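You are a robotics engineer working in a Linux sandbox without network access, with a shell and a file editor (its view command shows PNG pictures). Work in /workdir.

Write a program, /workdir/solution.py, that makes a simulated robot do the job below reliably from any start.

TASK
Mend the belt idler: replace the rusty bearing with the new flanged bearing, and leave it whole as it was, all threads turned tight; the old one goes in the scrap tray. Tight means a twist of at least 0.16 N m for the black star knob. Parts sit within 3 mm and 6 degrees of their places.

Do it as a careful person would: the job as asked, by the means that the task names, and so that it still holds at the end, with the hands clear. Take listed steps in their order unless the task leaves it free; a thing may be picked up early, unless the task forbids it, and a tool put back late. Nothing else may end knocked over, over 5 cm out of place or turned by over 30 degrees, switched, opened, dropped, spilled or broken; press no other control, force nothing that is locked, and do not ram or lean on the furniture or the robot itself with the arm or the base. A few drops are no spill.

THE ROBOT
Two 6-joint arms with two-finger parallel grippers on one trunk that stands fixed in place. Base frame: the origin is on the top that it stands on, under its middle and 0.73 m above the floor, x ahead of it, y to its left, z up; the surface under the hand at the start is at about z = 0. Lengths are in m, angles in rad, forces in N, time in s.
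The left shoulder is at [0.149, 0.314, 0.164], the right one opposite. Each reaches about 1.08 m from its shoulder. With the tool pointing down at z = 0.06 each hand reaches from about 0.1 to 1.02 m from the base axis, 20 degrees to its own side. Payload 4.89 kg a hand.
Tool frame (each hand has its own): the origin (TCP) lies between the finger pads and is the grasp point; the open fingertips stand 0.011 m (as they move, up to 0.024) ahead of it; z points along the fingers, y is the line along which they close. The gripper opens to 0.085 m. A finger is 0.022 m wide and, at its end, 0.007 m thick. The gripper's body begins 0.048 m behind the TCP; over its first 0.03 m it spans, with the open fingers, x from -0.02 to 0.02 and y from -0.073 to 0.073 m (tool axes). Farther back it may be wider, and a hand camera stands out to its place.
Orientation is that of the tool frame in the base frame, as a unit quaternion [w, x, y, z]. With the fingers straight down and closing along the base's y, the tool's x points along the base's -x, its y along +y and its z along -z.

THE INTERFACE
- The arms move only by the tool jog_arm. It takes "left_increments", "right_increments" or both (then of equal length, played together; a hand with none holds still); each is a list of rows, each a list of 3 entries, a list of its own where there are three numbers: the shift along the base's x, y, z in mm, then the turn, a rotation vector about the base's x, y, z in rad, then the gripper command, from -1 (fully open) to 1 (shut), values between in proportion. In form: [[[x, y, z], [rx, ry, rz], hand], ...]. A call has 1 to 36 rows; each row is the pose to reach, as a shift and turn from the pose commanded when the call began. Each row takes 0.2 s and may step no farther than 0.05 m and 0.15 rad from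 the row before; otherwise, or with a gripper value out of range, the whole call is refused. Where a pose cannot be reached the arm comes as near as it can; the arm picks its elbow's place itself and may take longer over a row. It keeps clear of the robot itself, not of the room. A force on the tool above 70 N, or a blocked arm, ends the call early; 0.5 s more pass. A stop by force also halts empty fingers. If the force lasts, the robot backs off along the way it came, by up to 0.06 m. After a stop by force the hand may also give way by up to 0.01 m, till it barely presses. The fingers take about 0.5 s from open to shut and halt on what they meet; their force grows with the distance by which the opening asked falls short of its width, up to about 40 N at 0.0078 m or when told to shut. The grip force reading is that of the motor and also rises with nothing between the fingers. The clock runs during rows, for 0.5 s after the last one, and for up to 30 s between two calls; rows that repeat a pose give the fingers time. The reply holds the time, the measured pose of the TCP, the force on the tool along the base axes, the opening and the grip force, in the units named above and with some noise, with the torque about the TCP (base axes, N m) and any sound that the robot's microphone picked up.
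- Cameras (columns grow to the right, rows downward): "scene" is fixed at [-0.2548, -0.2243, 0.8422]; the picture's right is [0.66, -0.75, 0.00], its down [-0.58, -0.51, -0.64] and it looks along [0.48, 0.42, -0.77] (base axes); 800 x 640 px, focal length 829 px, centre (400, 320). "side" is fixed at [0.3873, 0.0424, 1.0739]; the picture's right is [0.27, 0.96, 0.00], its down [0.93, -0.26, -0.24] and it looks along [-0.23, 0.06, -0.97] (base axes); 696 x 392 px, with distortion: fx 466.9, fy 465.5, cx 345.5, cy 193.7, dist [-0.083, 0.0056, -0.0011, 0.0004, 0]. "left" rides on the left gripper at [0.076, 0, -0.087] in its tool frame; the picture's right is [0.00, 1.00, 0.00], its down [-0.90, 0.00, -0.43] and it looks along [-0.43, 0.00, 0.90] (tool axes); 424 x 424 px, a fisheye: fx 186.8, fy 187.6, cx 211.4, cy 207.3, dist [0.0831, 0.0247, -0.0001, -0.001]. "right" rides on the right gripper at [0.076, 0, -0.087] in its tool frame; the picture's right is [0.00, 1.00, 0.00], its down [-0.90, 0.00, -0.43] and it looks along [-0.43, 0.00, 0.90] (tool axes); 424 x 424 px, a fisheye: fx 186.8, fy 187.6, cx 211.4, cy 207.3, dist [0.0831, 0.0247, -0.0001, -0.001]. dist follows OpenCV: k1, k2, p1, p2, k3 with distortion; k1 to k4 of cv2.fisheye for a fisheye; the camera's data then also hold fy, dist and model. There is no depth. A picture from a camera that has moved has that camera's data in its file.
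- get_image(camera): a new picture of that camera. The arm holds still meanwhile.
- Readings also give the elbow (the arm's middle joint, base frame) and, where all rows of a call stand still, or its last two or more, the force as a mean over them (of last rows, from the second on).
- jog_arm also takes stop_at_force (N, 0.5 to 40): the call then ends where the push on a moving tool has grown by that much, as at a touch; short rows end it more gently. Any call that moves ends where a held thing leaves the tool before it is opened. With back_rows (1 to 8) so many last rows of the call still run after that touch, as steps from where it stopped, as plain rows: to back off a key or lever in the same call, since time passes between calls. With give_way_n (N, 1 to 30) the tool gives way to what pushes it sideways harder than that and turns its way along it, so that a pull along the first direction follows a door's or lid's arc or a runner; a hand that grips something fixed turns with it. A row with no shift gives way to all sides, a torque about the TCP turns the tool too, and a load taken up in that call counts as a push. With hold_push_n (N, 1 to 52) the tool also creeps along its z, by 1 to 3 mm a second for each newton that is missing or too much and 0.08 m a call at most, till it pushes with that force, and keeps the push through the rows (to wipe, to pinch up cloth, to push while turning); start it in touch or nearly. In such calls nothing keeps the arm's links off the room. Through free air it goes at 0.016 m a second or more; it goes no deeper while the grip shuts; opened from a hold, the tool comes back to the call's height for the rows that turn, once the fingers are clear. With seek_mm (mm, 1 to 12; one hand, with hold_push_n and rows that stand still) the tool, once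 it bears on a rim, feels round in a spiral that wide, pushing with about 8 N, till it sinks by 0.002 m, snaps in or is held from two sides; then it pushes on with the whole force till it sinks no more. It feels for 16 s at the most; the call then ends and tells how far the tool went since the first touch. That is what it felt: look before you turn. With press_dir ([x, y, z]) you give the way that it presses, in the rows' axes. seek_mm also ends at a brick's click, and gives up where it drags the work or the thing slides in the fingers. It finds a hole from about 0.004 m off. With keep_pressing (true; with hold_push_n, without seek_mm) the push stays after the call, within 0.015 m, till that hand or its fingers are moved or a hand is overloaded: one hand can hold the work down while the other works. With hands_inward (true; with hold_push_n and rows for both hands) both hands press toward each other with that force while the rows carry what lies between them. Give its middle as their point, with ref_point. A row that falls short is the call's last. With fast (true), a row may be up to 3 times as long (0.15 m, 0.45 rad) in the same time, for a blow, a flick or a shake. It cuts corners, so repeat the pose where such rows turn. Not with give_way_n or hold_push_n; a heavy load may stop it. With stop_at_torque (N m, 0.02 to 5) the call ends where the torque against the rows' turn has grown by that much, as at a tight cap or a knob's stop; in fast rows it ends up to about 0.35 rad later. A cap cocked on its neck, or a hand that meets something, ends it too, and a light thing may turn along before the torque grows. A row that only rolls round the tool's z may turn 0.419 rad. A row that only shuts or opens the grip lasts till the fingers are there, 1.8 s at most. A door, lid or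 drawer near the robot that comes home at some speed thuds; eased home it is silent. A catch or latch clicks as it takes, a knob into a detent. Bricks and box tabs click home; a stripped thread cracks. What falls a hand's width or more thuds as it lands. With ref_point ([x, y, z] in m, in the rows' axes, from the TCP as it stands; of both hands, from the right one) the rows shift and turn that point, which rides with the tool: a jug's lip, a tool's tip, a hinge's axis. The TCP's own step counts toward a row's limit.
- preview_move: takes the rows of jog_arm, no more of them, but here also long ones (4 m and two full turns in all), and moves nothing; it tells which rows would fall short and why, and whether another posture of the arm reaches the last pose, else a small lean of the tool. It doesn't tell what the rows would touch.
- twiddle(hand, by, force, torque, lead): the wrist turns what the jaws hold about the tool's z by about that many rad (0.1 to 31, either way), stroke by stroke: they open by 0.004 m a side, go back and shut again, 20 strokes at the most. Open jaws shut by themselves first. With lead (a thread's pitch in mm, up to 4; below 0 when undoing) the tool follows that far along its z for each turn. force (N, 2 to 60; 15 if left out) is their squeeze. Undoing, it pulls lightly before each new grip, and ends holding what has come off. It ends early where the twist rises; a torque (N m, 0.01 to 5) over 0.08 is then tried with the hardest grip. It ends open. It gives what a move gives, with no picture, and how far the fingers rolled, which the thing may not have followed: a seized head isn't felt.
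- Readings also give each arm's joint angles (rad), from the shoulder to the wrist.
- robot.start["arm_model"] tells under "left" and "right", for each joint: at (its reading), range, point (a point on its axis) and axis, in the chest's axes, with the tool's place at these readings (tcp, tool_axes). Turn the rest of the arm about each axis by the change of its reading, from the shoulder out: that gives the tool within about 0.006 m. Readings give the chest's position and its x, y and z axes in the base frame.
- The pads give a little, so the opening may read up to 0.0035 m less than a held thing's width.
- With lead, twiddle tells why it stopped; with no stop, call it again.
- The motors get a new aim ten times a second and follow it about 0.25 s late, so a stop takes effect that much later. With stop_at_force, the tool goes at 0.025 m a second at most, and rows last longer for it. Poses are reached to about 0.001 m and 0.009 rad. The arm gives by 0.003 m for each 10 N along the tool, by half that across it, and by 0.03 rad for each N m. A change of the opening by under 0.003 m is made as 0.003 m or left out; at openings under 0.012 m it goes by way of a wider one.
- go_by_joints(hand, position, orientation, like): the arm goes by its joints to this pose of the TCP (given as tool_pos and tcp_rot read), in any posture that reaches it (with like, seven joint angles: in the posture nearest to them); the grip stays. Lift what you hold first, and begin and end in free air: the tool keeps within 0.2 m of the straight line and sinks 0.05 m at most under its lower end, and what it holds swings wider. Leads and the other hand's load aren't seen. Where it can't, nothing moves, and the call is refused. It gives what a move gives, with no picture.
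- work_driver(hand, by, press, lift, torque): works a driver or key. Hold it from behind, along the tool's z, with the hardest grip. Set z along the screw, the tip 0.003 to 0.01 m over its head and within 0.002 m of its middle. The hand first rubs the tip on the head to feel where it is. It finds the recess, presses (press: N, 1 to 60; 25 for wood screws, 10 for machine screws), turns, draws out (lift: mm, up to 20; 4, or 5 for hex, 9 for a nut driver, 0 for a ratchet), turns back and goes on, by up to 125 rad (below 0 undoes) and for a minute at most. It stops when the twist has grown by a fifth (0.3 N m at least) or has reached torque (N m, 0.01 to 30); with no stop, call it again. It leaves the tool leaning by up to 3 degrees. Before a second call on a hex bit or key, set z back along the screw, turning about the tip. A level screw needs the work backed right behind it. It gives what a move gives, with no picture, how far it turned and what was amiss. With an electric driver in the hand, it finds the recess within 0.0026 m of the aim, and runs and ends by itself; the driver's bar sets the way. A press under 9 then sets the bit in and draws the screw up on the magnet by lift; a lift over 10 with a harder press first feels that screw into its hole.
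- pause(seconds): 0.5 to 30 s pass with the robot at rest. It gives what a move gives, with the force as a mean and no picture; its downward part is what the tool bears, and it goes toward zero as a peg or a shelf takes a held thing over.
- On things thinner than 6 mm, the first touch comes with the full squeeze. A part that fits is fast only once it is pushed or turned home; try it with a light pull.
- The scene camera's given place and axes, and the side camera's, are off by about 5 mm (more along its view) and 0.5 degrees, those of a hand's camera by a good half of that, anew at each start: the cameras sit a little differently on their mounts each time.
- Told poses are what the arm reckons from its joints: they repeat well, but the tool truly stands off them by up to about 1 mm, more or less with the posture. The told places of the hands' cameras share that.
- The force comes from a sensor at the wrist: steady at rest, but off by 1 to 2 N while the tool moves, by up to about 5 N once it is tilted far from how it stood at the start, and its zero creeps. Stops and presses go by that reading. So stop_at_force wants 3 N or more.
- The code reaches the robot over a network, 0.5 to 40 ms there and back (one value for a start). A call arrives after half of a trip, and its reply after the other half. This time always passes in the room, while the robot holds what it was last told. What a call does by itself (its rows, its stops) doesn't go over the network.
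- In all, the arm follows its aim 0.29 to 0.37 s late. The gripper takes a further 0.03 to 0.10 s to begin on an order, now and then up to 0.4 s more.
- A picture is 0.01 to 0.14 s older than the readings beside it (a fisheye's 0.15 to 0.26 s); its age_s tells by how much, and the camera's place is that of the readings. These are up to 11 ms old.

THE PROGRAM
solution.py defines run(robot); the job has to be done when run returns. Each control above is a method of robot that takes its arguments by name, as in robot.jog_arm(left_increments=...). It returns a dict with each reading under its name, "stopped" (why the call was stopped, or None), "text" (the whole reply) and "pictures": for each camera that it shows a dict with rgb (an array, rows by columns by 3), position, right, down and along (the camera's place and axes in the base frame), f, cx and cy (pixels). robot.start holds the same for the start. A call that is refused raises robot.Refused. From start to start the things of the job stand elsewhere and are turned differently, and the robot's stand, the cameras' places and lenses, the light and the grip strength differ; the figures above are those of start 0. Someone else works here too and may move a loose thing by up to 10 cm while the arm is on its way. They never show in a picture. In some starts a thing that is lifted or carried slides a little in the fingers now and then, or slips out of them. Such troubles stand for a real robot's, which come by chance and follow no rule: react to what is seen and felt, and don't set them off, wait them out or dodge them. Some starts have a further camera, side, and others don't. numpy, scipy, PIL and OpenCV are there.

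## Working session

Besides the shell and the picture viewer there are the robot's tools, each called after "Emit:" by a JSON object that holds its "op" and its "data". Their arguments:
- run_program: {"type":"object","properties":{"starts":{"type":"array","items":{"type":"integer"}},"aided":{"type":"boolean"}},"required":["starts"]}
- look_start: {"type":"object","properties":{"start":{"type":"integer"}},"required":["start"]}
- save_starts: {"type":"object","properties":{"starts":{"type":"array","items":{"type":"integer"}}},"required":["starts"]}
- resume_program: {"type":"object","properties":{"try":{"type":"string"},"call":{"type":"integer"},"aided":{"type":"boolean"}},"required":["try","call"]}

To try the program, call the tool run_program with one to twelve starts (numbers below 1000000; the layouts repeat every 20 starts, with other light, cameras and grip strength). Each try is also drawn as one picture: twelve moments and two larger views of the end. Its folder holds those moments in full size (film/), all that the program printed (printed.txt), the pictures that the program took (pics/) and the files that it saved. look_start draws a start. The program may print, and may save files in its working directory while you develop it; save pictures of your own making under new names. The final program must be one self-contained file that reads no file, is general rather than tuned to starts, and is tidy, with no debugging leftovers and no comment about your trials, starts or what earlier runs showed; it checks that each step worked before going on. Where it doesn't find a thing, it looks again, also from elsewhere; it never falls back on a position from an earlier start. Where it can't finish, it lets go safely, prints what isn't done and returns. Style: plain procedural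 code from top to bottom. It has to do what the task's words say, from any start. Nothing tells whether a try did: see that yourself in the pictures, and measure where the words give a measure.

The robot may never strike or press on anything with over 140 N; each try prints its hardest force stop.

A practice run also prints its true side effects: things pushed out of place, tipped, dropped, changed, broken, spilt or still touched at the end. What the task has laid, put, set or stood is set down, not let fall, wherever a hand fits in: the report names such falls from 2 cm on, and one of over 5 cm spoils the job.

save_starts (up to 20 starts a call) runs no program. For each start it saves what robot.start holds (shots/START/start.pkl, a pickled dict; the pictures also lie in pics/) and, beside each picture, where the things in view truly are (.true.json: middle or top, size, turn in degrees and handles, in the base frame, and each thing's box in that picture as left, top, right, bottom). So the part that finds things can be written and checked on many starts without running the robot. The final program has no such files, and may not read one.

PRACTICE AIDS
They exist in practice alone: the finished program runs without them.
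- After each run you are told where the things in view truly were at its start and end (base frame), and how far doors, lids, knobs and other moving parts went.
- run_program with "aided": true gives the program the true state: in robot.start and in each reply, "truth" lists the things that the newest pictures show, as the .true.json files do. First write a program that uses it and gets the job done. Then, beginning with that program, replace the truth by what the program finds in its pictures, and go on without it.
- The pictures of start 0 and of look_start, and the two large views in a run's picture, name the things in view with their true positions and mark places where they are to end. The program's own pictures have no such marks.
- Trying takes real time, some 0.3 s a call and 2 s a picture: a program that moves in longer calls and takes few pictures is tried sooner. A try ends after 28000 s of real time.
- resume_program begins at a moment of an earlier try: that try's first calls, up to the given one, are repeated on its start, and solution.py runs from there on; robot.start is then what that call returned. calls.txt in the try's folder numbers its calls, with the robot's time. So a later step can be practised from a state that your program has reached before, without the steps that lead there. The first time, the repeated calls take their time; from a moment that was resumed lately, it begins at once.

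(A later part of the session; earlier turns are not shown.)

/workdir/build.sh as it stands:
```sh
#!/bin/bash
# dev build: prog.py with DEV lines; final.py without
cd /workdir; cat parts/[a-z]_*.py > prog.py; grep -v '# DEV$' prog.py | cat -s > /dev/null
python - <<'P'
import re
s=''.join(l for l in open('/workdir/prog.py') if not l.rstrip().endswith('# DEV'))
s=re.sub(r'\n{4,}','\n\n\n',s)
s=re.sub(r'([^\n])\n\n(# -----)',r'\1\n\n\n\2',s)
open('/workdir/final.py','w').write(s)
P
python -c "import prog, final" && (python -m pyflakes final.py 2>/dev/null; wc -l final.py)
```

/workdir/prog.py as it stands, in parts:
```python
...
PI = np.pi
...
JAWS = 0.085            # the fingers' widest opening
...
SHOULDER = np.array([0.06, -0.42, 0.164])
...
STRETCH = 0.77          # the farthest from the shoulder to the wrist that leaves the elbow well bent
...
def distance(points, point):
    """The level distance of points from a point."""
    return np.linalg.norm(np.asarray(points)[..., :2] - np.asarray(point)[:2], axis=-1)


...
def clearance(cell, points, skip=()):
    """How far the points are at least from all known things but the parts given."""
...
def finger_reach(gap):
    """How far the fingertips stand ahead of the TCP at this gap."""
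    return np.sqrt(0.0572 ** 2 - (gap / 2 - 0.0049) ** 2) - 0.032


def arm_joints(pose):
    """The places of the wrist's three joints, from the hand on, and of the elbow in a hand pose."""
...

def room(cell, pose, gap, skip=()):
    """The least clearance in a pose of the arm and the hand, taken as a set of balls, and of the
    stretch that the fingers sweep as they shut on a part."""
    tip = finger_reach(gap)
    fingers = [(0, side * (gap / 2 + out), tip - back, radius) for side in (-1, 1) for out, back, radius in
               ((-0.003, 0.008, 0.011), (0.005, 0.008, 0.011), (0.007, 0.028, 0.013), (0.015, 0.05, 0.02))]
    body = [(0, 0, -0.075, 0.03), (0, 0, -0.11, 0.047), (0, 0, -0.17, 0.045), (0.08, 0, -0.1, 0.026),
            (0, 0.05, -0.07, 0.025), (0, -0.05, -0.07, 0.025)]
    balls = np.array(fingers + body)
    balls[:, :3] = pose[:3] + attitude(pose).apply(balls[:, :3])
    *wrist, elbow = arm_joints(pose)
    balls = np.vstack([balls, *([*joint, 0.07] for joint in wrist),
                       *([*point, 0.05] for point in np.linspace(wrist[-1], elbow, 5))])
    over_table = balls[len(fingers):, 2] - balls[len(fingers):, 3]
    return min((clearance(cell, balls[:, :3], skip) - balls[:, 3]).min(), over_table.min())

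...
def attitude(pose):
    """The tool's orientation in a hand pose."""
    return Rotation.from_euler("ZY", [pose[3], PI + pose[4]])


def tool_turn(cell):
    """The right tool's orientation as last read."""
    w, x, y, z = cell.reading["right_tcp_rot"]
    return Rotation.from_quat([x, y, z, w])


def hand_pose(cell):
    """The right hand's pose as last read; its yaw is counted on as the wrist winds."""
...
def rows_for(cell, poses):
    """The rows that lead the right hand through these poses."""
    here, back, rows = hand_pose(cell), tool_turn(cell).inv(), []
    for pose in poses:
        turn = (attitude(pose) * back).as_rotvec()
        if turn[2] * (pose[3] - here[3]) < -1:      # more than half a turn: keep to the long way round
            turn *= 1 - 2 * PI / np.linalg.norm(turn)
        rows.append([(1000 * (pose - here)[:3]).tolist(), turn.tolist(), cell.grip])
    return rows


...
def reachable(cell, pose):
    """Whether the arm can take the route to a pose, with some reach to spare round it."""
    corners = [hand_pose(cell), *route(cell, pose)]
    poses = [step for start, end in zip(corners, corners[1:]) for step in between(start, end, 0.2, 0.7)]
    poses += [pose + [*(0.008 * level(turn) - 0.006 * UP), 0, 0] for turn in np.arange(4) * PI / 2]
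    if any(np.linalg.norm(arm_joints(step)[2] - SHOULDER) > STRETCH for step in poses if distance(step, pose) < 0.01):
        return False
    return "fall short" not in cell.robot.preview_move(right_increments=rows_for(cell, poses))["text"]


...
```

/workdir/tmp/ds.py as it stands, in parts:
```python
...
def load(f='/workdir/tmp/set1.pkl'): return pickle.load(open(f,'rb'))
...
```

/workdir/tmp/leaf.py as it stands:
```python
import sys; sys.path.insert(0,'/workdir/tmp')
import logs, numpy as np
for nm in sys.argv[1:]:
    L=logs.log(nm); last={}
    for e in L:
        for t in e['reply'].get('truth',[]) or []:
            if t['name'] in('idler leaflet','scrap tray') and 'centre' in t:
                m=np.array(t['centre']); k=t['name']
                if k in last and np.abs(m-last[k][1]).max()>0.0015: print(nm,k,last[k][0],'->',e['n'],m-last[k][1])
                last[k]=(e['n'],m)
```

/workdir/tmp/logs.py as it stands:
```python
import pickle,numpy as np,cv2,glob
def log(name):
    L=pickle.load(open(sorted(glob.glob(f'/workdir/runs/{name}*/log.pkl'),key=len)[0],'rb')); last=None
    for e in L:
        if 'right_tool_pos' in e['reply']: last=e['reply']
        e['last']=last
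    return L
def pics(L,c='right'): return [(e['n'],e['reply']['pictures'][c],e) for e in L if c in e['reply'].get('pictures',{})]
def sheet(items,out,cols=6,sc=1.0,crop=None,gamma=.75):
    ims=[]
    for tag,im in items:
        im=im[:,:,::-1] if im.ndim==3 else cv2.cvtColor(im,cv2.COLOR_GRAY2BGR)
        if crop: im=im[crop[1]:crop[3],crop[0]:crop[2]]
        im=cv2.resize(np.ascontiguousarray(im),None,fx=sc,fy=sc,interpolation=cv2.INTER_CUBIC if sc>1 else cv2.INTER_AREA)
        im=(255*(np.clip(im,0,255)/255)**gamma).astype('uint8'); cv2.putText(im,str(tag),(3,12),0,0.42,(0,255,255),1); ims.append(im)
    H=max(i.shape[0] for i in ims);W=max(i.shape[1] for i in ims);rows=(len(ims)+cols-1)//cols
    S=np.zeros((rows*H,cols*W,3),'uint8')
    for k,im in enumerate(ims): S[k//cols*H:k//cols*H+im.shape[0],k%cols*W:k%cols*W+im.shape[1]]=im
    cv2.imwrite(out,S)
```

View /workdir/runs/022_start160/film.png

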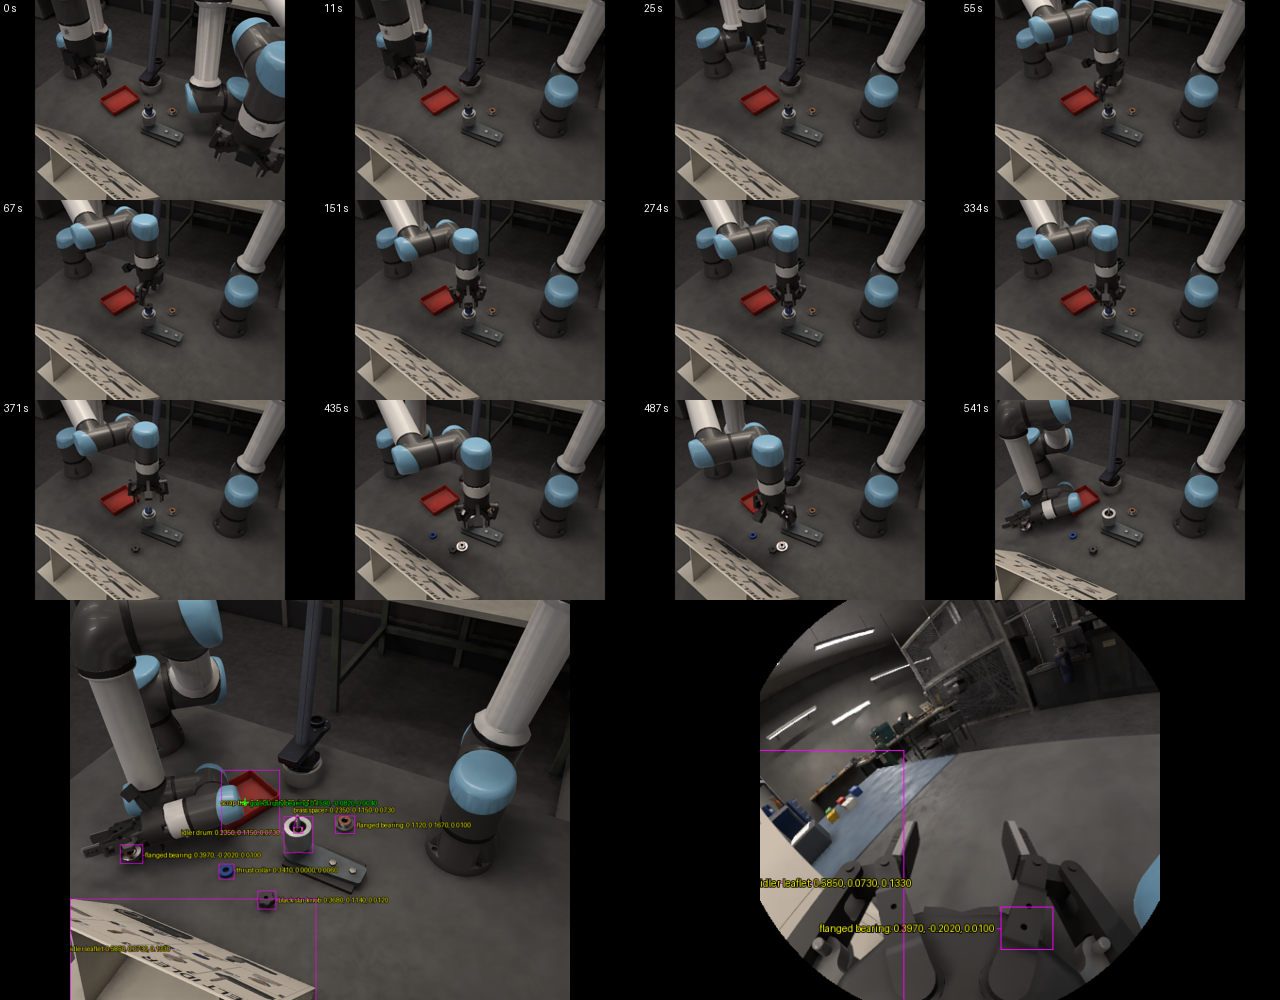

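```bash
cd /workdir && export OMP_NUM_THREADS=1; cat > tmp/selfd.py <<'P'
import sys; sys.path.insert(0,'/workdir'); sys.path.insert(0,'/workdir/tmp')
import prog, logs, glob, os, numpy as np
from types import SimpleNamespace
def selfd(pose,gap=0.085):
    tip=prog.finger_reach(gap)
    fingers = [(0, side * (gap / 2 + out), tip - back, radius) for side in (-1, 1) for out, back, radius in ((-0.003, 0.008, 0.011), (0.005, 0.008, 0.011), (0.007, 0.028, 0.013), (0.015, 0.05, 0.02))]
    body = [(0, 0, -0.075, 0.03), (0, 0, -0.11, 0.047), (0.08, 0, -0.1, 0.026),(0, 0.05, -0.07, 0.025), (0, -0.05, -0.07, 0.025)]
    b=np.array(fingers+body); b[:,:3]=pose[:3]+prog.attitude(pose).apply(b[:,:3])
    *w,el=prog.arm_joints(pose); f=np.linspace(w[-1],el,20)
    return (np.linalg.norm(b[:,None,:3]-f,axis=2)-b[:,3:]).min()
out=[]
for d in sorted(glob.glob('runs/02[0-2]_*')):
    n=os.path.basename(d); L=logs.log(n); best=[]
    for e in L:
        r=e['reply']
        if e['call']=='jog_arm' and 'right_tool_pos' in r:
            pose=prog.hand_pose(SimpleNamespace(reading=r)); best.append((round(selfd(pose),3),e['n'],round(pose[4],2),r['right_joint angles'][3:6]))
    best.sort(); print(n,best[0],'j5 range',min(b[3][2] for b in best),max(b[3][2] for b in best))
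    if n=='022_start160': print(best[:9])
P
python tmp/selfd.py; python - <<'P'
import pickle
s=pickle.load(open(sorted(__import__('glob').glob('/workdir/shots/*/start.pkl'))[0],'rb'))
print(s['arm_model']['right']['range'])
P
```

```text
020_start140 (np.float64(0.092), 133, np.float64(0.52), [1.452, 1.522, 1.972]) j5 range 1.564 1.976
020_start141 (np.float64(0.107), 139, np.float64(0.53), [2.114, 2.196, 2.098]) j5 range 1.564 2.098
020_start142 (np.float64(0.072), 365, np.float64(1.07), [0.942, 0.754, 2.103]) j5 range 1.049 2.103
020_start143 (np.float64(0.118), 150, np.float64(0.52), [2.426, 2.037, 2.084]) j5 range 1.045 2.086
020_start144 (np.float64(0.088), 206, np.float64(0.52), [1.693, 1.801, 2.058]) j5 range 1.229 2.073
020_start145 (np.float64(0.11), 147, np.float64(0.52), [2.084, 1.473, 1.861]) j5 range 1.374 1.868
020_start146 (np.float64(0.131), 134, np.float64(0.52), [2.093, 2.532, 1.934]) j5 range 1.428 1.941
020_start147 (np.float64(0.105), 130, np.float64(0.52), [1.365, 1.398, 1.89]) j5 range 1.068 1.89
020_start148 (np.float64(0.124), 143, np.float64(0.52), [2.498, 2.717, 2.014]) j5 range 1.068 2.014
020_start149 (np.float64(0.088), 166, np.float64(0.52), [1.504, 1.695, 2.054]) j5 range 1.562 2.093
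020_start150 (np.float64(0.127), 137, np.float64(0.52), [1.51, 1.37, 1.775]) j5 range 1.515 1.775
020_start151 (np.float64(0.121), 145, np.float64(0.52), [2.423, 2.217, 2.053]) j5 range 1.328 2.053
021_start152 (np.float64(0.119), 91, np.float64(-0.5), [1.155, 1.758, 2.068]) j5 range 1.047 2.068
021_start153 (np.float64(0.093), 236, np.float64(0.53), [1.669, 1.857, 2.086]) j5 range 1.562 2.087
021_start154 (np.float64(0.12), 363, np.float64(0.52), [1.89, 2.279, 2.059]) j5 range 1.119 2.063
021_start155 (np.float64(0.138), 110, np.float64(0.0), [2.0, 1.944, 1.566]) j5 range 1.566 1.576
021_start156 (np.float64(0.102), 459, np.float64(0.5), [2.337, 1.883, 2.065]) j5 range 0.871 2.089
021_start157 (np.float64(0.063), 573, np.float64(1.07), [1.939, 1.403, 2.274]) j5 range 0.958 2.274
021_start158 (np.float64(0.137), 83, np.float64(0.01), [2.0, 1.951, 1.578]) j5 range 0.796 1.824
021_start159 (np.float64(0.113), 683, np.float64(0.44), [1.225, 1.395, 1.827]) j5 range 0.553 1.848
021_start160 (np.float64(0.139), 6, np.float64(-0.0), [1.777, 1.602, 1.569]) j5 range 1.566 1.574
021_start161 (np.float64(0.092), 464, np.float64(0.52), [2.119, 1.885, 2.082]) j5 range 0.983 2.091
021_start162 (np.float64(0.138), 73, np.float64(0.01), [1.826, 1.941, 1.571]) j5 range 1.56 1.58
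021_start163 (np.float64(0.089), 439, np.float64(0.52), [1.583, 1.606, 2.005]) j5 range 1.058 2.087
022_start153 (np.float64(0.138), 7, np.float64(0.01), [1.768, 1.588, 1.571]) j5 range 1.066 1.826
022_start155 (np.float64(0.101), 334, np.float64(0.52), [2.635, 2.281, 2.091]) j5 range 1.189 2.091
022_start156 (np.float64(0.11), 463, np.float64(0.3), [2.382, 1.597, 1.855]) j5 range 1.15 2.068
022_start159 (np.float64(0.092), 618, np.float64(0.52), [1.883, 1.868, 2.073]) j5 range 1.07 2.077
022_start160 (np.float64(0.069), 214, np.float64(1.08), [2.532, 2.978, 2.646]) j5 range 1.1 3.004
[(np.float64(0.069), 214, np.float64(1.08), [2.532, 2.978, 2.646]), (np.float64(0.07), 206, np.float64(1.07), [2.449, 2.567, 2.628]), (np.float64(0.07), 207, np.float64(1.07), [2.525, 2.922, 2.634]), (np.float64(0.07), 208, np.float64(1.08), [2.539, 3.203, 2.639]), (np.float64(0.07), 209, np.float64(1.08), [2.532, 3.288, 2.639]), (np.float64(0.07), 210, np.float64(1.08), [2.532, 3.288, 2.639]), (np.float64(0.07), 211, np.float64(1.07), [2.538, 3.114, 2.637]), (np.float64(0.07), 426, np.float64(1.08), [2.503, 2.892, 2.644]), (np.float64(0.071), 213, np.float64(1.07), [2.531, 2.946, 2.63])]
022_start162 (np.float64(0.088), 287, np.float64(0.52), [2.29, 2.197, 2.011]) j5 range 0.976 2.011
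[[-2.96706, 2.96706], [-1.65806, 1.95477], [0.0, 0.0], [0.03491, 2.86234], [-1.15192, 4.76475], [-2.96706, 2.96706], [-3.05433, 3.05433]]
```

```bash
cd /workdir && export OMP_NUM_THREADS=1; python tmp/leaf.py 022_start156 022_start159 022_start160; grep -h FORCED runs/022_start156/dev.txt runs/022_start159/dev.txt runs/022_start160/dev.txt
```

```text
022_start156 idler leaflet 259 -> 260 [0.01  0.002 0.   ]
022_start159 idler leaflet 388 -> 389 [0.009 0.002 0.   ]
022_start160 idler leaflet 426 -> 427 [0.044 0.01  0.   ]
FORCED drop of ('thrust collar', 'put_aside') [ 0.28 -0.06  0.2 ] # 68
FORCED drop of ('upper bearing', 'put_aside') [0.244 0.097 0.2  ] # 158
FORCED drop of ('drum', 'put_aside') [0.246 0.124 0.2  ] # 260
FORCED drop of ('rusty bearing', 'put_in_tray') [ 0.248 -0.262  0.2  ] # 411
FORCED drop of ('spacer', 'slide_on') [ 0.3   -0.161  0.2  ] # 547
FORCED drop of ('upper bearing', 'slide_on') [ 0.531 -0.206  0.11 ] # 638
FORCED drop of ('thrust collar', 'slide_on') [ 0.38  -0.201  0.069] # 701
FORCED drop of ('star knob', 'screw_on') [0.235 0.015 0.2  ] # 770
FORCED drop of ('thrust collar', 'put_aside') [0.26  0.24  0.109] # 69
FORCED drop of ('drum', 'put_aside') [ 0.308 -0.048  0.2  ] # 155
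FORCED drop of ('spacer', 'put_aside') [ 0.2  -0.04  0.11] # 224
FORCED drop of ('rusty bearing', 'put_in_tray') [ 0.218 -0.173  0.111] # 314
FORCED drop of ('new bearing', 'slide_on') [0.138 0.067 0.2  ] # 389
FORCED drop of ('star knob', 'put_aside') [0.235 0.115 0.2  ] # 47
FORCED drop of ('thrust collar', 'put_aside') [0.235 0.115 0.2  ] # 100
FORCED drop of ('upper bearing', 'put_aside') [0.339 0.203 0.2  ] # 137
```

```bash
cd /workdir && python - <<'P'
def sub(f,a,b):
    s=open(f).read(); assert s.count(a)==1,(f,a,s.count(a)); open(f,'w').write(s.replace(a,b))
C='parts/c_find.py'; D='parts/d_move.py'; E='parts/e_job.py'
s=open(C).read(); a=s.index('def room(')
s=s[:a]+'''def hand_balls(pose, gap):
    """The hand in a pose as balls (x, y, z, radius): first eight for the fingers and the stretch
    that they sweep as they shut on a part, then those for its body and the camera."""
    tip = finger_reach(gap)
    fingers = [(0, side * (gap / 2 + out), tip - back, radius) for side in (-1, 1) for out, back, radius in
               ((-0.003, 0.008, 0.011), (0.005, 0.008, 0.011), (0.007, 0.028, 0.013), (0.015, 0.05, 0.02))]
    body = [(0, 0, -0.075, 0.03), (0, 0, -0.11, 0.047), (0, 0, -0.17, 0.045), (0.08, 0, -0.1, 0.026),
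            (0, 0.05, -0.07, 0.025), (0, -0.05, -0.07, 0.025)]
    balls = np.array(fingers + body)
    balls[:, :3] = pose[:3] + attitude(pose).apply(balls[:, :3])
    return balls


def room(cell, pose, gap, skip=()):
    """The least clearance of the hand and the arm in a pose."""
    *wrist, elbow = arm_joints(pose)
    balls = np.vstack([hand_balls(pose, gap), *([*joint, 0.07] for joint in wrist),
                       *([*point, 0.05] for point in np.linspace(wrist[-1], elbow, 5))])
    over_table = balls[8:, 2] - balls[8:, 3]
    return min((clearance(cell, balls[:, :3], skip) - balls[:, 3]).min(), over_table.min())


def at_ease(pose):
    """Whether in a pose the arm is neither stretched out nor so folded that the open hand nears the forearm."""
    *_, forearm, elbow = arm_joints(pose)
    balls = hand_balls(pose, JAWS)
    gaps = np.linalg.norm(balls[:, None, :3] - np.linspace(forearm, elbow, 20), axis=2) - balls[:, 3:]
    return np.linalg.norm(forearm - SHOULDER) < STRETCH and gaps.min() > 0.082
'''
open(C,'w').write(s)
sub(D,'''    if any(np.linalg.norm(arm_joints(step)[2] - SHOULDER) > STRETCH for step in poses if distance(step, pose) < 0.01):
''','''    if not all(at_ease(step) for step in poses if distance(step, pose) < 0.01):
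''')
sub(D,'''    """The rows that lead the right hand through these poses."""
    here, back, rows = hand_pose(cell), tool_turn(cell).inv(), []
    for pose in poses:
''','''    """The rows that lead the right hand through these poses, righting it bit by bit if it is askew."""
    here, back, rows = hand_pose(cell), tool_turn(cell).inv(), []
    askew = (attitude(here) * back).as_rotvec()
    for count, pose in enumerate(poses, 1):
''')
sub(D,'''            turn *= 1 - 2 * PI / np.linalg.norm(turn)
''','''            turn *= 1 - 2 * PI / np.linalg.norm(turn)
        turn -= askew - np.clip(askew, -0.025 * count, 0.025 * count)
''')
P
./build.sh; awk 'length>120' final.py; export OMP_NUM_THREADS=1; python - <<'P'
import sys; sys.path.insert(0,'/workdir'); sys.path.insert(0,'/workdir/tmp')
import prog, logs, glob, os, numpy as np
from types import SimpleNamespace
for d in sorted(glob.glob('runs/020_*'))+['runs/022_start160']:
    n=os.path.basename(d); L=logs.log(n); bad=[]
    for e in L:
        r=e['reply']
        if e['call']=='jog_arm' and 'right_tool_pos' in r:
            pose=prog.hand_pose(SimpleNamespace(reading=r))
            if not prog.at_ease(pose): bad.append((e['n'],round(float(pose[4]),2)))
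    print(n,bad[:6])
P
du -sh runs; df -h /workdir | tail -1
```

```text
1145 final.py
020_start140 []
020_start141 []
020_start142 [(365, 1.07), (375, 1.07)]
020_start143 []
020_start144 []
020_start145 []
020_start146 []
020_start147 []
020_start148 []
020_start149 []
020_start150 []
020_start151 []
022_start160 [(206, 1.07), (207, 1.07), (208, 1.08), (209, 1.08), (210, 1.08), (211, 1.07)]
5.6G	runs
/dev/vda        252G  7.7G   74G  10% /
```

Emit:
{"op": "run_program", "data": {"starts": [160,164,165,166,167,168,169,170,171,172,174,177], "aided": true}}

```text
start 160: the program ran to its end; ended at 337 s after 85 calls; force stops 0; side effects: none; picture: runs/023_start160/film.png
truly, at the start (base frame, m): flanged bearing middle [0.112, 0.167, 0.01], turned 8.0 degrees; idler drum middle [0.235, 0.115, 0.073], turned -90.0 degrees; flanged bearing middle [0.235, 0.115, 0.098], turned -90.0 degrees; thrust collar middle [0.235, 0.115, 0.114], turned -90.0 degrees; black star knob middle [0.235, 0.115, 0.132], turned -90.0 degrees; rusty bearing middle [0.235, 0.115, 0.048], turned -90.0 degrees; scrap tray top [0.159, -0.082, 0.004], turned 158.0 degrees; idler leaflet middle [0.541, 0.063, 0.133], turned -100.0 degrees; scrap tray middle [0.159, -0.082, 0.015], turned 158.0 degrees
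truly, at the end (base frame, m): flanged bearing middle [0.112, 0.167, 0.01], turned 8.0 degrees; idler drum middle [0.235, 0.115, 0.073], turned -90.0 degrees; flanged bearing middle [0.235, 0.115, 0.098], turned -90.0 degrees; thrust collar middle [0.235, 0.115, 0.114], turned -90.0 degrees; black star knob middle [0.28, 0.066, 0.014], turned 137.0 degrees; rusty bearing middle [0.235, 0.115, 0.048], turned -90.0 degrees; scrap tray top [0.159, -0.082, 0.004], turned 158.0 degrees; idler leaflet middle [0.541, 0.063, 0.133], turned -100.0 degrees; scrap tray middle [0.159, -0.082, 0.015], turned 158.0 degrees
forced 1 setbacks 1
Not finished: the star knob cannot be reached. Still to do: take off the star knob; take off the thrust collar

start 164: the program ran to its end; ended at 1325 s after 608 calls; force stops 0; side effects: idler bearing top was dropped, not set down; idler roller was dropped, not set down; idler collar was dropped, not set down; picture: runs/023_start164/film.png
truly, at the start (base frame, m): flanged bearing middle [0.224, 0.248, 0.01], turned -19.0 degrees; idler drum middle [0.135, 0.115, 0.073], turned -90.0 degrees; flanged bearing middle [0.135, 0.115, 0.098], turned -90.0 degrees; thrust collar middle [0.135, 0.115, 0.114], turned -90.0 degrees; black star knob middle [0.135, 0.115, 0.132], turned -90.0 degrees; rusty bearing middle [0.135, 0.115, 0.048], turned -90.0 degrees; scrap tray top [0.177, -0.113, 0.004], turned -66.0 degrees; idler leaflet middle [0.443, 0.165, 0.133], turned -90.0 degrees; scrap tray middle [0.177, -0.113, 0.015], turned -66.0 degrees
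truly, at the end (base frame, m): flanged bearing middle [0.135, 0.115, 0.048], turned -27.0 degrees; idler drum middle [0.135, 0.115, 0.073], turned -26.0 degrees; flanged bearing middle [0.135, 0.115, 0.098], turned -80.0 degrees; thrust collar middle [0.135, 0.115, 0.114], turned -91.0 degrees; black star knob middle [0.135, 0.115, 0.132], turned 14.0 degrees; rusty bearing middle [0.172, -0.12, 0.014], turned -179.0 degrees; scrap tray top [0.176, -0.113, 0.004], turned -66.0 degrees; scrap tray middle [0.176, -0.113, 0.015], turned -66.0 degrees; idler leaflet middle [0.477, 0.166, 0.133], turned -80.0 degrees
forced 4 setbacks 8
The idler is mended, and the rusty bearing is in the scrap tray.

start 165: the program ran to its end; ended at 861 s after 423 calls; force stops 0; side effects: none; picture: runs/023_start165/film.png
truly, at the start (base frame, m): flanged bearing middle [0.256, -0.023, 0.01], turned -19.0 degrees; idler drum middle [0.235, 0.115, 0.073], turned -90.0 degrees; flanged bearing middle [0.235, 0.115, 0.098], turned -90.0 degrees; thrust collar middle [0.235, 0.115, 0.114], turned -90.0 degrees; black star knob middle [0.235, 0.115, 0.132], turned -90.0 degrees; rusty bearing middle [0.235, 0.115, 0.048], turned -90.0 degrees; scrap tray top [0.237, -0.191, 0.004], turned 167.0 degrees; idler leaflet middle [0.474, 0.157, 0.133], turned -73.0 degrees
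truly, at the end (base frame, m): flanged bearing middle [0.256, -0.023, 0.01], turned -19.0 degrees; brass spacer middle [0.093, 0.245, 0.01], turned -71.0 degrees; idler drum middle [0.539, -0.14, 0.025], turned -105.0 degrees; flanged bearing middle [0.439, -0.2, 0.022], turned 103.0 degrees; thrust collar middle [0.34, 0.0, 0.006], turned -43.0 degrees; black star knob middle [0.34, -0.08, 0.012], turned 16.0 degrees; rusty bearing middle [0.235, 0.115, 0.048], turned -90.0 degrees; scrap tray top [0.237, -0.191, 0.004], turned 167.0 degrees; scrap tray middle [0.237, -0.191, 0.015], turned 167.0 degrees
forced 4 setbacks 7
Not finished: the spacer cannot be found. Still to do: take off the spacer; put the rusty bearing in the scrap

start 166: the program ran to its end; ended at 1898 s after 964 calls; force stops 0; side effects: none; picture: runs/023_start166/film.png
truly, at the start (base frame, m): flanged bearing middle [0.293, -0.066, 0.01], turned -62.0 degrees; idler drum middle [0.285, 0.065, 0.073], turned -90.0 degrees; flanged bearing middle [0.285, 0.065, 0.098], turned -90.0 degrees; thrust collar middle [0.285, 0.065, 0.114], turned -90.0 degrees; black star knob middle [0.285, 0.065, 0.132], turned -90.0 degrees; scrap tray top [0.157, -0.08, 0.004], turned 167.0 degrees; idler leaflet middle [0.582, 0.097, 0.133], turned -106.0 degrees
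truly, at the end (base frame, m): flanged bearing middle [0.285, 0.065, 0.048], turned -77.0 degrees; idler drum middle [0.285, 0.065, 0.073], turned 74.0 degrees; flanged bearing middle [0.285, 0.065, 0.098], turned -134.0 degrees; thrust collar middle [0.285, 0.065, 0.114], turned -90.0 degrees; black star knob middle [0.285, 0.065, 0.132], turned 105.0 degrees; rusty bearing middle [0.158, -0.081, 0.014], turned 16.0 degrees; scrap tray top [0.154, -0.081, 0.004], turned 168.0 degrees; scrap tray middle [0.154, -0.081, 0.015], turned 168.0 degrees; idler leaflet middle [0.582, 0.097, 0.133], turned -106.0 degrees
forced 6 setbacks 14
The idler is mended, and the rusty bearing is in the scrap tray.

start 167: the program ran to its end; ended at 571 s after 215 calls; force stops 0; side effects: none; picture: runs/023_start167/film.png
truly, at the start (base frame, m): flanged bearing middle [0.182, -0.067, 0.01], turned 128.0 degrees; idler drum middle [0.235, 0.115, 0.073], turned -90.0 degrees; flanged bearing middle [0.235, 0.115, 0.098], turned -90.0 degrees; thrust collar middle [0.235, 0.115, 0.114], turned -90.0 degrees; black star knob middle [0.235, 0.115, 0.132], turned -90.0 degrees; scrap tray top [0.279, -0.197, 0.004], turned -95.0 degrees; idler leaflet middle [0.494, 0.248, 0.133], turned -103.0 degrees
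truly, at the end (base frame, m): flanged bearing middle [0.182, -0.067, 0.01], turned 128.0 degrees; brass spacer middle [0.235, 0.115, 0.073], turned -90.0 degrees; idler drum middle [0.235, 0.115, 0.073], turned -90.0 degrees; flanged bearing middle [0.437, 0.009, 0.01], turned 59.0 degrees; thrust collar middle [0.28, -0.039, 0.006], turned -90.0 degrees; black star knob middle [0.46, -0.119, 0.015], turned -105.0 degrees; scrap tray top [0.279, -0.197, 0.004], turned -95.0 degrees; idler leaflet middle [0.494, 0.248, 0.133], turned -103.0 degrees; scrap tray middle [0.279, -0.197, 0.015], turned -95.0 degrees
forced 2 setbacks 5
Not finished: the upper bearing cannot be reached. Still to do: take off the upper bearing; take off the drum;

start 168: the program ran to its end; ended at 753 s after 337 calls; force stops 0; side effects: none; picture: runs/023_start168/film.png
truly, at the start (base frame, m): flanged bearing middle [0.329, 0.008, 0.01], turned -84.0 degrees; idler drum middle [0.235, 0.115, 0.073], turned -90.0 degrees; flanged bearing middle [0.235, 0.115, 0.098], turned -90.0 degrees; thrust collar middle [0.235, 0.115, 0.114], turned -90.0 degrees; black star knob middle [0.235, 0.115, 0.132], turned -90.0 degrees; rusty bearing middle [0.235, 0.115, 0.048], turned -90.0 degrees; scrap tray top [0.388, -0.209, 0.004], turned -114.0 degrees; idler leaflet middle [0.572, 0.251, 0.133], turned -82.0 degrees; scrap tray middle [0.388, -0.209, 0.015], turned -114.0 degrees; carton leaflet middle [0.836, 0.285, 0.133], turned 90.0 degrees
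truly, at the end (base frame, m): flanged bearing middle [0.329, 0.008, 0.01], turned -84.0 degrees; brass spacer middle [0.608, 0.025, 0.01], turned 132.0 degrees; idler drum middle [0.361, 0.24, 0.025], turned -90.0 degrees; flanged bearing middle [0.361, 0.12, 0.01], turned -90.0 degrees; thrust collar middle [0.219, 0.001, 0.006], turned 23.0 degrees; black star knob middle [0.227, -0.145, 0.014], turned 17.0 degrees; rusty bearing middle [0.235, 0.115, 0.048], turned -90.0 degrees; scrap tray top [0.388, -0.209, 0.004], turned -114.0 degrees; idler leaflet middle [0.572, 0.251, 0.133], turned -82.0 degrees; scrap tray middle [0.388, -0.209, 0.015], turned -114.0 degrees; carton leaflet middle [0.836, 0.285, 0.133], turned 90.0 degrees
forced 3 setbacks 8
Not finished: the spacer cannot be reached. Still to do: take off the spacer; put the rusty bearing in the scr

start 169: the program ran to its end; ended at 2504 s after 1216 calls; force stops 0; side effects: idler collar was dropped, not set down; idler bearing old was dropped, not set down; idler bearing new was dropped, not set down; picture: runs/023_start169/film.png
truly, at the start (base frame, m): flanged bearing middle [0.132, 0.165, 0.01], turned -144.0 degrees; idler drum middle [0.235, 0.115, 0.073], turned -90.0 degrees; flanged bearing middle [0.235, 0.115, 0.098], turned -90.0 degrees; thrust collar middle [0.235, 0.115, 0.114], turned -90.0 degrees; black star knob middle [0.235, 0.115, 0.132], turned -90.0 degrees; rusty bearing middle [0.235, 0.115, 0.048], turned -90.0 degrees; scrap tray top [0.321, -0.246, 0.004], turned -109.0 degrees; idler leaflet middle [0.515, 0.175, 0.133], turned -99.0 degrees; carton leaflet middle [0.836, 0.285, 0.133], turned 90.0 degrees
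truly, at the end (base frame, m): flanged bearing middle [0.235, 0.115, 0.048], turned -175.0 degrees; idler drum middle [0.235, 0.115, 0.073], turned -87.0 degrees; flanged bearing middle [0.235, 0.115, 0.098], turned -90.0 degrees; thrust collar middle [0.235, 0.115, 0.114], turned -127.0 degrees; black star knob middle [0.235, 0.115, 0.132], turned 134.0 degrees; rusty bearing middle [0.319, -0.252, 0.014], turned -95.0 degrees; scrap tray top [0.321, -0.246, 0.004], turned -109.0 degrees; idler leaflet middle [0.515, 0.175, 0.133], turned -99.0 degrees; scrap tray middle [0.321, -0.246, 0.015], turned -109.0 degrees
forced 7 setbacks 18
The idler is mended, and the rusty bearing is in the scrap tray.

start 170: the program ran to its end; ended at 1409 s after 644 calls; force stops 0; side effects: idler bearing old was dropped, not set down; picture: runs/023_start170/film.png
truly, at the start (base frame, m): flanged bearing middle [0.317, 0.138, 0.01], turned 127.0 degrees; idler drum middle [0.185, 0.065, 0.073], turned -90.0 degrees; flanged bearing middle [0.185, 0.065, 0.098], turned -90.0 degrees; thrust collar middle [0.185, 0.065, 0.114], turned -90.0 degrees; black star knob middle [0.185, 0.065, 0.132], turned -90.0 degrees; rusty bearing middle [0.185, 0.065, 0.048], turned -90.0 degrees; scrap tray top [0.219, -0.121, 0.004], turned -56.0 degrees; idler leaflet middle [0.487, 0.018, 0.133], turned -92.0 degrees
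truly, at the end (base frame, m): flanged bearing middle [0.185, 0.065, 0.048], turned 121.0 degrees; idler drum middle [0.185, 0.065, 0.073], turned 144.0 degrees; flanged bearing middle [0.185, 0.065, 0.098], turned -60.0 degrees; thrust collar middle [0.185, 0.065, 0.114], turned 28.0 degrees; black star knob middle [0.185, 0.065, 0.132], turned 15.0 degrees; rusty bearing middle [0.214, -0.124, 0.014], turned -120.0 degrees; scrap tray top [0.219, -0.121, 0.004], turned -56.0 degrees; scrap tray middle [0.219, -0.121, 0.015], turned -56.0 degrees; idler leaflet middle [0.487, 0.018, 0.133], turned -92.0 degrees
forced 6 setbacks 11
The idler is mended, and the rusty bearing is in the scrap tray.

start 171: the program ran to its end; ended at 1688 s after 814 calls; force stops 0; side effects: idler roller was dropped, not set down; idler collar was dropped, not set down; idler bearing old was dropped, not set down; idler bearing top was dropped, not set down; picture: runs/023_start171/film.png
truly, at the start (base frame, m): flanged bearing middle [0.369, 0.04, 0.01], turned -19.0 degrees; idler drum middle [0.285, 0.065, 0.073], turned -90.0 degrees; flanged bearing middle [0.285, 0.065, 0.098], turned -90.0 degrees; thrust collar middle [0.285, 0.065, 0.114], turned -90.0 degrees; black star knob middle [0.285, 0.065, 0.132], turned -90.0 degrees; rusty bearing middle [0.285, 0.065, 0.048], turned -90.0 degrees; scrap tray top [0.17, -0.104, 0.004], turned -77.0 degrees; idler leaflet middle [0.594, 0.04, 0.133], turned -93.0 degrees
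truly, at the end (base frame, m): flanged bearing middle [0.285, 0.065, 0.048], turned -37.0 degrees; idler drum middle [0.285, 0.065, 0.073], turned -104.0 degrees; flanged bearing middle [0.285, 0.065, 0.098], turned 172.0 degrees; thrust collar middle [0.285, 0.065, 0.114], turned 84.0 degrees; black star knob middle [0.285, 0.065, 0.132], turned -46.0 degrees; rusty bearing middle [0.166, -0.106, 0.014], turned -114.0 degrees; scrap tray top [0.17, -0.104, 0.004], turned -77.0 degrees; scrap tray middle [0.17, -0.104, 0.015], turned -77.0 degrees; idler leaflet middle [0.594, 0.04, 0.133], turned -93.0 degrees
forced 7 setbacks 12
The idler is mended, and the rusty bearing is in the scrap tray.

start 172: the program ran to its end; ended at 1108 s after 477 calls; force stops 0; side effects: none; picture: runs/023_start172/film.png
truly, at the start (base frame, m): flanged bearing middle [0.283, 0.008, 0.01], turned 45.0 degrees; idler drum middle [0.235, 0.115, 0.073], turned -90.0 degrees; flanged bearing middle [0.235, 0.115, 0.098], turned -90.0 degrees; thrust collar middle [0.235, 0.115, 0.114], turned -90.0 degrees; black star knob middle [0.235, 0.115, 0.132], turned -90.0 degrees; rusty bearing middle [0.235, 0.115, 0.048], turned -90.0 degrees; scrap tray top [0.174, -0.164, 0.004], turned -62.0 degrees; idler leaflet middle [0.504, 0.074, 0.133], turned -96.0 degrees
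truly, at the end (base frame, m): flanged bearing middle [0.235, 0.115, 0.048], turned 28.0 degrees; idler drum middle [0.235, 0.115, 0.073], turned -91.0 degrees; flanged bearing middle [0.235, 0.115, 0.098], turned -91.0 degrees; thrust collar middle [0.235, 0.115, 0.114], turned -90.0 degrees; black star knob middle [0.235, 0.115, 0.132], turned 13.0 degrees; rusty bearing middle [0.17, -0.168, 0.014], turned -175.0 degrees; scrap tray top [0.174, -0.164, 0.004], turned -62.0 degrees; idler leaflet middle [0.499, 0.08, 0.133], turned -97.0 degrees; scrap tray middle [0.174, -0.164, 0.015], turned -62.0 degrees
forced 3 setbacks 5
The idler is mended, and the rusty bearing is in the scrap tray.

start 174: the program ran to its end; ended at 3915 s after 2271 calls; force stops 0; side effects: idler bearing top on the floor; idler bearing old was dropped, not set down; idler collar was dropped, not set down; idler bearing top was dropped, not set down; idler roller was dropped, not set down; picture: runs/023_start174/film.png
truly, at the start (base frame, m): flanged bearing middle [0.254, -0.034, 0.01], turned 91.0 degrees; idler drum middle [0.235, 0.115, 0.073], turned -90.0 degrees; flanged bearing middle [0.235, 0.115, 0.098], turned -90.0 degrees; thrust collar middle [0.235, 0.115, 0.114], turned -90.0 degrees; black star knob middle [0.235, 0.115, 0.132], turned -90.0 degrees; rusty bearing middle [0.235, 0.115, 0.048], turned -90.0 degrees; scrap tray top [0.194, -0.241, 0.004], turned -61.0 degrees; idler leaflet middle [0.573, 0.246, 0.133], turned -82.0 degrees
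truly, at the end (base frame, m): flanged bearing middle [0.235, 0.115, 0.048], turned 149.0 degrees; brass spacer middle [0.235, 0.115, 0.073], turned -163.0 degrees; idler drum middle [0.235, 0.115, 0.073], turned -95.0 degrees; flanged bearing middle [-1.036, -1.608, -0.708], turned -162.0 degrees; thrust collar middle [0.34, 0.0, 0.006], turned -80.0 degrees; black star knob middle [0.487, 0.054, 0.012], turned -72.0 degrees; rusty bearing middle [0.192, -0.248, 0.014], turned 92.0 degrees; scrap tray top [0.194, -0.241, 0.004], turned -61.0 degrees; idler leaflet middle [0.573, 0.246, 0.133], turned -82.0 degrees; carton leaflet middle [0.836, 0.285, 0.133], turned 90.0 degrees
forced 7 setbacks 20
Not finished: the upper bearing cannot be found. Still to do: fit the upper bearing; fit the thrust collar; sc

start 177: the program ran to its end; ended at 1362 s after 636 calls; force stops 0; side effects: idler collar was dropped, not set down; idler bearing top was dropped, not set down; idler bearing old was dropped, not set down; picture: runs/023_start177/film.png
truly, at the start (base frame, m): flanged bearing middle [0.169, -0.093, 0.01], turned 56.0 degrees; idler drum middle [0.235, 0.115, 0.073], turned -90.0 degrees; flanged bearing middle [0.235, 0.115, 0.098], turned -90.0 degrees; thrust collar middle [0.235, 0.115, 0.114], turned -90.0 degrees; black star knob middle [0.235, 0.115, 0.132], turned -90.0 degrees; rusty bearing middle [0.235, 0.115, 0.048], turned -90.0 degrees; scrap tray top [0.325, -0.227, 0.004], turned -114.0 degrees; idler leaflet middle [0.561, 0.219, 0.133], turned -95.0 degrees; scrap tray middle [0.325, -0.227, 0.015], turned -114.0 degrees
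truly, at the end (base frame, m): flanged bearing middle [0.235, 0.115, 0.048], turned 58.0 degrees; idler drum middle [0.235, 0.115, 0.073], turned -90.0 degrees; flanged bearing middle [0.235, 0.115, 0.098], turned -95.0 degrees; thrust collar middle [0.235, 0.115, 0.114], turned -90.0 degrees; black star knob middle [0.235, 0.115, 0.132], turned 44.0 degrees; rusty bearing middle [0.327, -0.232, 0.014], turned -67.0 degrees; scrap tray top [0.325, -0.227, 0.004], turned -114.0 degrees; idler leaflet middle [0.561, 0.219, 0.133], turned -95.0 degrees; scrap tray middle [0.325, -0.227, 0.015], turned -114.0 degrees
forced 4 setbacks 7
The idler is mended, and the rusty bearing is in the scrap tray.
```

```bash
cd /workdir; export OMP_NUM_THREADS=1; for s in 160 165 167 168; do echo "== $s"; n=$(grep -n FORCED runs/023_start$s/dev.txt | tail -1 | cut -d: -f1); sed -n "$n,\$p" runs/023_start$s/dev.txt | grep -v "^setback\|^heard\|^held up\|held up on" | cut -c1-170 | head -24; done; python tmp/leaf.py 023_start164 023_start172 023_start166; grep -h FORCED runs/023_start164/dev.txt runs/023_start172/dev.txt
```

```text
== 160
FORCED drop of ('star knob', 'put_aside') [0.235 0.115 0.201] # 48
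lifted #48 t278 [234.9, 114.9, 200.8, 3.67, 0.0] F [0.3, 0.0, 0.0] gap 0.0 stopped in row 1 the held thing left the tool
Setback: the star knob has slipped out of the fingers; trying again.
  choose [0.235, 0.115, 0.175, 3.672, 0.0] 0.131
  on axle? [0.235 0.115 0.138 u0.00 t0 s0.02]
  stand [0.23 0.11 0.  ] 2 [0.282 0.066 0.014 u3.90 t61 s0.35] [0.239 0.167 0.041 u5.19 t51 s0.17] [0.230 0.172 0.028 u4.32 t46 s0.14] [0.230 0.053 0.011 u0.58 t0 s0.14]
  inspect 4 [0.280 0.066 0.014 u3.98 t59 s0.47] [0.280 0.066 0.014 u3.97 t55 s0.44] [0.281 0.068 0.015 u3.97 t69 s0.33]
Not finished: the star knob cannot be reached. Still to do: take off the star knob; take off the thrust collar; take off the upper bearing; take off the drum; take off th
== 165
FORCED drop of ('spacer', 'put_aside') [0.187 0.128 0.2  ] # 302
Setback: the spacer has slipped out of the fingers; trying again.
  choose [0.235, 0.115, 0.175, 3.27, 0.0] 0.139
  on axle? [0.235 0.115 0.132 u0.00 t0 s-0.00]
  stand [0.19 0.13 0.  ] 2 [0.247 0.138 0.026 u1.18 t104 s0.13] [0.097 0.242 0.009 u2.91 t90 s0.11] [0.097 0.242 0.009 u2.91 t90 s0.11] [0.232 0.240 0.034 u0.00 t0 s0.06]
  stand [0.1 0.2 0. ] 2 [0.096 0.244 0.009 u2.88 t90 s0.11] [0.094 0.238 0.009 u2.76 t90 s0.11] [0.098 0.257 0.009 u2.90 t90 s0.11] [0.096 0.242 0.009 u1.06 t90 s0.09]
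  stand [0.3 0.2 0. ] 2 [0.220 0.079 0.015 u1.80 t77 s0.08] [0.222 0.075 0.012 u1.31 t99 s0.08] [0.229 0.189 0.030 u0.81 t69 s0.08] [0.230 0.204 0.026 u2.12 t110 s0.07]
  stand [0.1 0.  0. ] 2 [0.249 0.150 0.027 u1.45 t101 s0.06] [0.231 -0.108 0.009 u1.62 t90 s0.04] [0.187 -0.131 0.021 u1.29 t90 s0.04] [0.248 -0.145 0.018 u0.46 t83 s0.04
  stand [0.3 0.  0. ] 2 [0.393 0.119 0.016 u2.03 t75 s0.10] [0.446 -0.052 0.010 u1.77 t96 s0.09] [0.215 0.142 0.031 u1.45 t97 s0.07] [0.191 -0.136 0.014 u1.46 t100 s0.06]
  stand [0.1 0.4 0. ] 0
  stand [0.3 0.4 0. ] 0
  stand [0.5 0.2 0. ] 1 [0.394 0.132 0.015 u2.26 t79 s0.07] [0.566 0.214 0.018 u2.71 t90 s0.05] [0.562 0.360 0.009 u2.56 t90 s0.05] [0.556 0.272 0.011 u-0.32 t89 s0.05]
  stand [0.5 0.  0. ] 2 [0.604 0.106 0.012 u2.27 t77 s0.07] [0.572 -0.079 0.009 u0.10 t90 s0.05] [0.616 0.146 0.009 u2.36 t90 s0.05] [0.587 -0.100 0.009 u0.00 t90 s0.04]
  stand [ 0.1 -0.2  0. ] 2 [0.170 -0.224 0.020 u3.01 t101 s0.07] [0.188 -0.131 0.015 u1.18 t84 s0.05] [0.163 -0.224 0.015 u1.13 t0 s0.05] [0.252 -0.103 0.009 u2.68 t90 s0
  stand [ 0.3 -0.2  0. ] 2 [0.454 -0.179 0.014 u1.23 t111 s0.07] [0.286 -0.253 0.020 u0.08 t91 s0.07] [0.192 -0.137 0.016 u1.52 t97 s0.05] [0.290 -0.251 0.015 u-0.43 t0 s
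  stand [0.5 0.4 0. ] 0
  stand [ 0.5 -0.2  0. ] 2 [0.448 -0.055 0.010 u1.92 t84 s0.11] [0.548 -0.110 0.012 u2.68 t80 s0.05] [0.631 -0.305 0.009 u1.42 t90 s0.03] [0.363 -0.302 0.009 u0.34 t90 s0
  stand [ 0.1 -0.4  0. ] 0
  stand [ 0.3 -0.4  0. ] 2 [0.287 -0.253 0.011 u0.00 t90 s0.05] [0.436 -0.246 0.015 u0.50 t0 s0.03] [0.440 -0.498 0.009 u2.93 t90 s0.03] [0.420 -0.481 0.015 u0.52 t0 s0.0
  stand [ 0.5 -0.4  0. ] 2 [0.632 -0.506 0.015 u0.51 t0 s0.03] [0.367 -0.291 0.009 u2.03 t90 s0.03] [0.642 -0.502 0.009 u3.01 t90 s0.03] [0.370 -0.498 0.009 u1.57 t90 s0.
Not finished: the spacer cannot be found. Still to do: take off the spacer; put the rusty bearing in the scrap tray; fit the new bearing; fit the spacer; fit the drum; fi
== 167
FORCED drop of ('upper bearing', 'put_aside') [ 0.38 -0.06  0.11] # 170
Setback: the upper bearing has slipped out of the fingers; trying again.
  stand [ 0.38 -0.06  0.  ] 2 [0.433 -0.015 0.010 u0.40 t180 s0.66] [0.433 -0.015 0.010 u0.59 t180 s0.66] [0.432 -0.015 0.010 u0.29 t0 s0.61] [0.432 -0.015 0.010 u0.29 t0
  inspect 1 [0.430 -0.015 0.014 u-0.07 t0 s0.81] [0.433 -0.015 0.010 u0.20 t180 s0.75] [0.434 -0.016 0.018 u2.99 t38 s0.69]
  choose [0.428, -0.022, 0.032, 1.309, -0.5] 0.012
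  regrip [0.430 -0.015 0.014 u-0.07 t0 s0.81] swing 0.0 width 0.042
grip upper bearing #196 t539 [428.5, -23.1, 36.6, 1.3, -0.5] F [-0.9, -0.7, -0.9] gap 0.0 stopped in row 2 the held thing left the tool;
Setback: the upper bearing is not between the fingers; trying again.
  stand [ 0.43 -0.02  0.  ] 2 [0.437 0.008 0.010 u-0.30 t180 s0.65] [0.437 0.008 0.010 u-0.14 t180 s0.65] [0.437 0.008 0.010 u0.70 t0 s0.58] [0.433 0.005 0.017 u0.25 t34 
  inspect 1 [0.434 0.008 0.016 u0.06 t0 s0.82] [0.436 0.008 0.013 u0.21 t180 s0.78] [0.438 0.007 0.017 u2.84 t35 s0.69]
Not finished: the upper bearing cannot be reached. Still to do: take off the upper bearing; take off the drum; take off the spacer; put the rusty bearing in the scrap tra
== 168
FORCED drop of ('spacer', 'put_aside') [0.42 0.04 0.11] # 269
Setback: the spacer has slipped out of the fingers; trying again.
  stand [0.42 0.04 0.  ] 2 [0.408 0.027 0.009 u0.32 t90 s0.19] [0.412 0.039 0.009 u0.14 t90 s0.15] [0.407 0.015 0.015 u0.25 t0 s0.07] [0.297 -0.054 0.009 u1.59 t90 s0.04]
  inspect 4 [0.410 0.029 0.009 u0.81 t90 s0.43] [0.410 0.029 0.009 u0.81 t90 s0.43] [0.410 0.029 0.009 u0.83 t90 s0.42]
  choose [0.405, 0.023, 0.03, 0.814, -0.5] 0.013
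  regrip [0.410 0.029 0.009 u0.81 t90 s0.43] swing 1.57 width 0.018
grip spacer #315 t717 [404.4, 22.9, 30.1, 0.82, -0.5] F [-0.8, 0.0, -0.7] gap 0.0189 
lifted #316 t721 [404.7, 22.6, 200.1, 0.82, -0.5] F [0.1, 0.0, -1.5] gap 0.0189 
  choose [0.58, -0.085, 0.023, -0.262, 1.071] 0.029
stopped in row 17 (right hand): the held thing left the tool; the commanded pose is now the measured one
Setback: the spacer has slipped out of the fingers; trying again.
  stand [ 0.54 -0.06  0.  ] 2 [0.606 0.026 0.010 u0.77 t93 s0.36] [0.606 0.026 0.010 u0.74 t93 s0.36] [0.696 0.034 0.011 u1.64 t83 s0.07] [0.458 -0.173 0.009 u1.41 t91 s0
  inspect 1 [0.602 0.025 0.022 u0.82 t90 s0.43] [0.605 0.025 0.021 u0.98 t81 s0.43] [0.608 0.026 0.012 u1.11 t77 s0.38]
Not finished: the spacer cannot be reached. Still to do: take off the spacer; put the rusty bearing in the scrap tray; fit the new bearing; fit the spacer; fit the drum; 
023_start164 idler leaflet 329 -> 330 [0.034 0.001 0.   ]
023_start172 idler leaflet 373 -> 374 [-0.005  0.006  0.   ]
023_start166 scrap tray 85 -> 86 [-0.002  0.     0.   ]
FORCED drop of ('thrust collar', 'put_aside') [0.238 0.036 0.2  ] # 67
FORCED drop of ('upper bearing', 'put_aside') [ 0.228 -0.     0.2  ] # 132
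FORCED drop of ('drum', 'slide_on') [ 0.338 -0.003  0.34 ] # 330
FORCED drop of ('star knob', 'screw_on') [0.259 0.119 0.2  ] # 545
FORCED drop of ('upper bearing', 'put_aside') [ 0.38 -0.22  0.11] # 89
FORCED drop of ('drum', 'put_aside') [0.236 0.115 0.271] # 204
FORCED drop of ('upper bearing', 'slide_on') [ 0.388 -0.26   0.089] # 349
```

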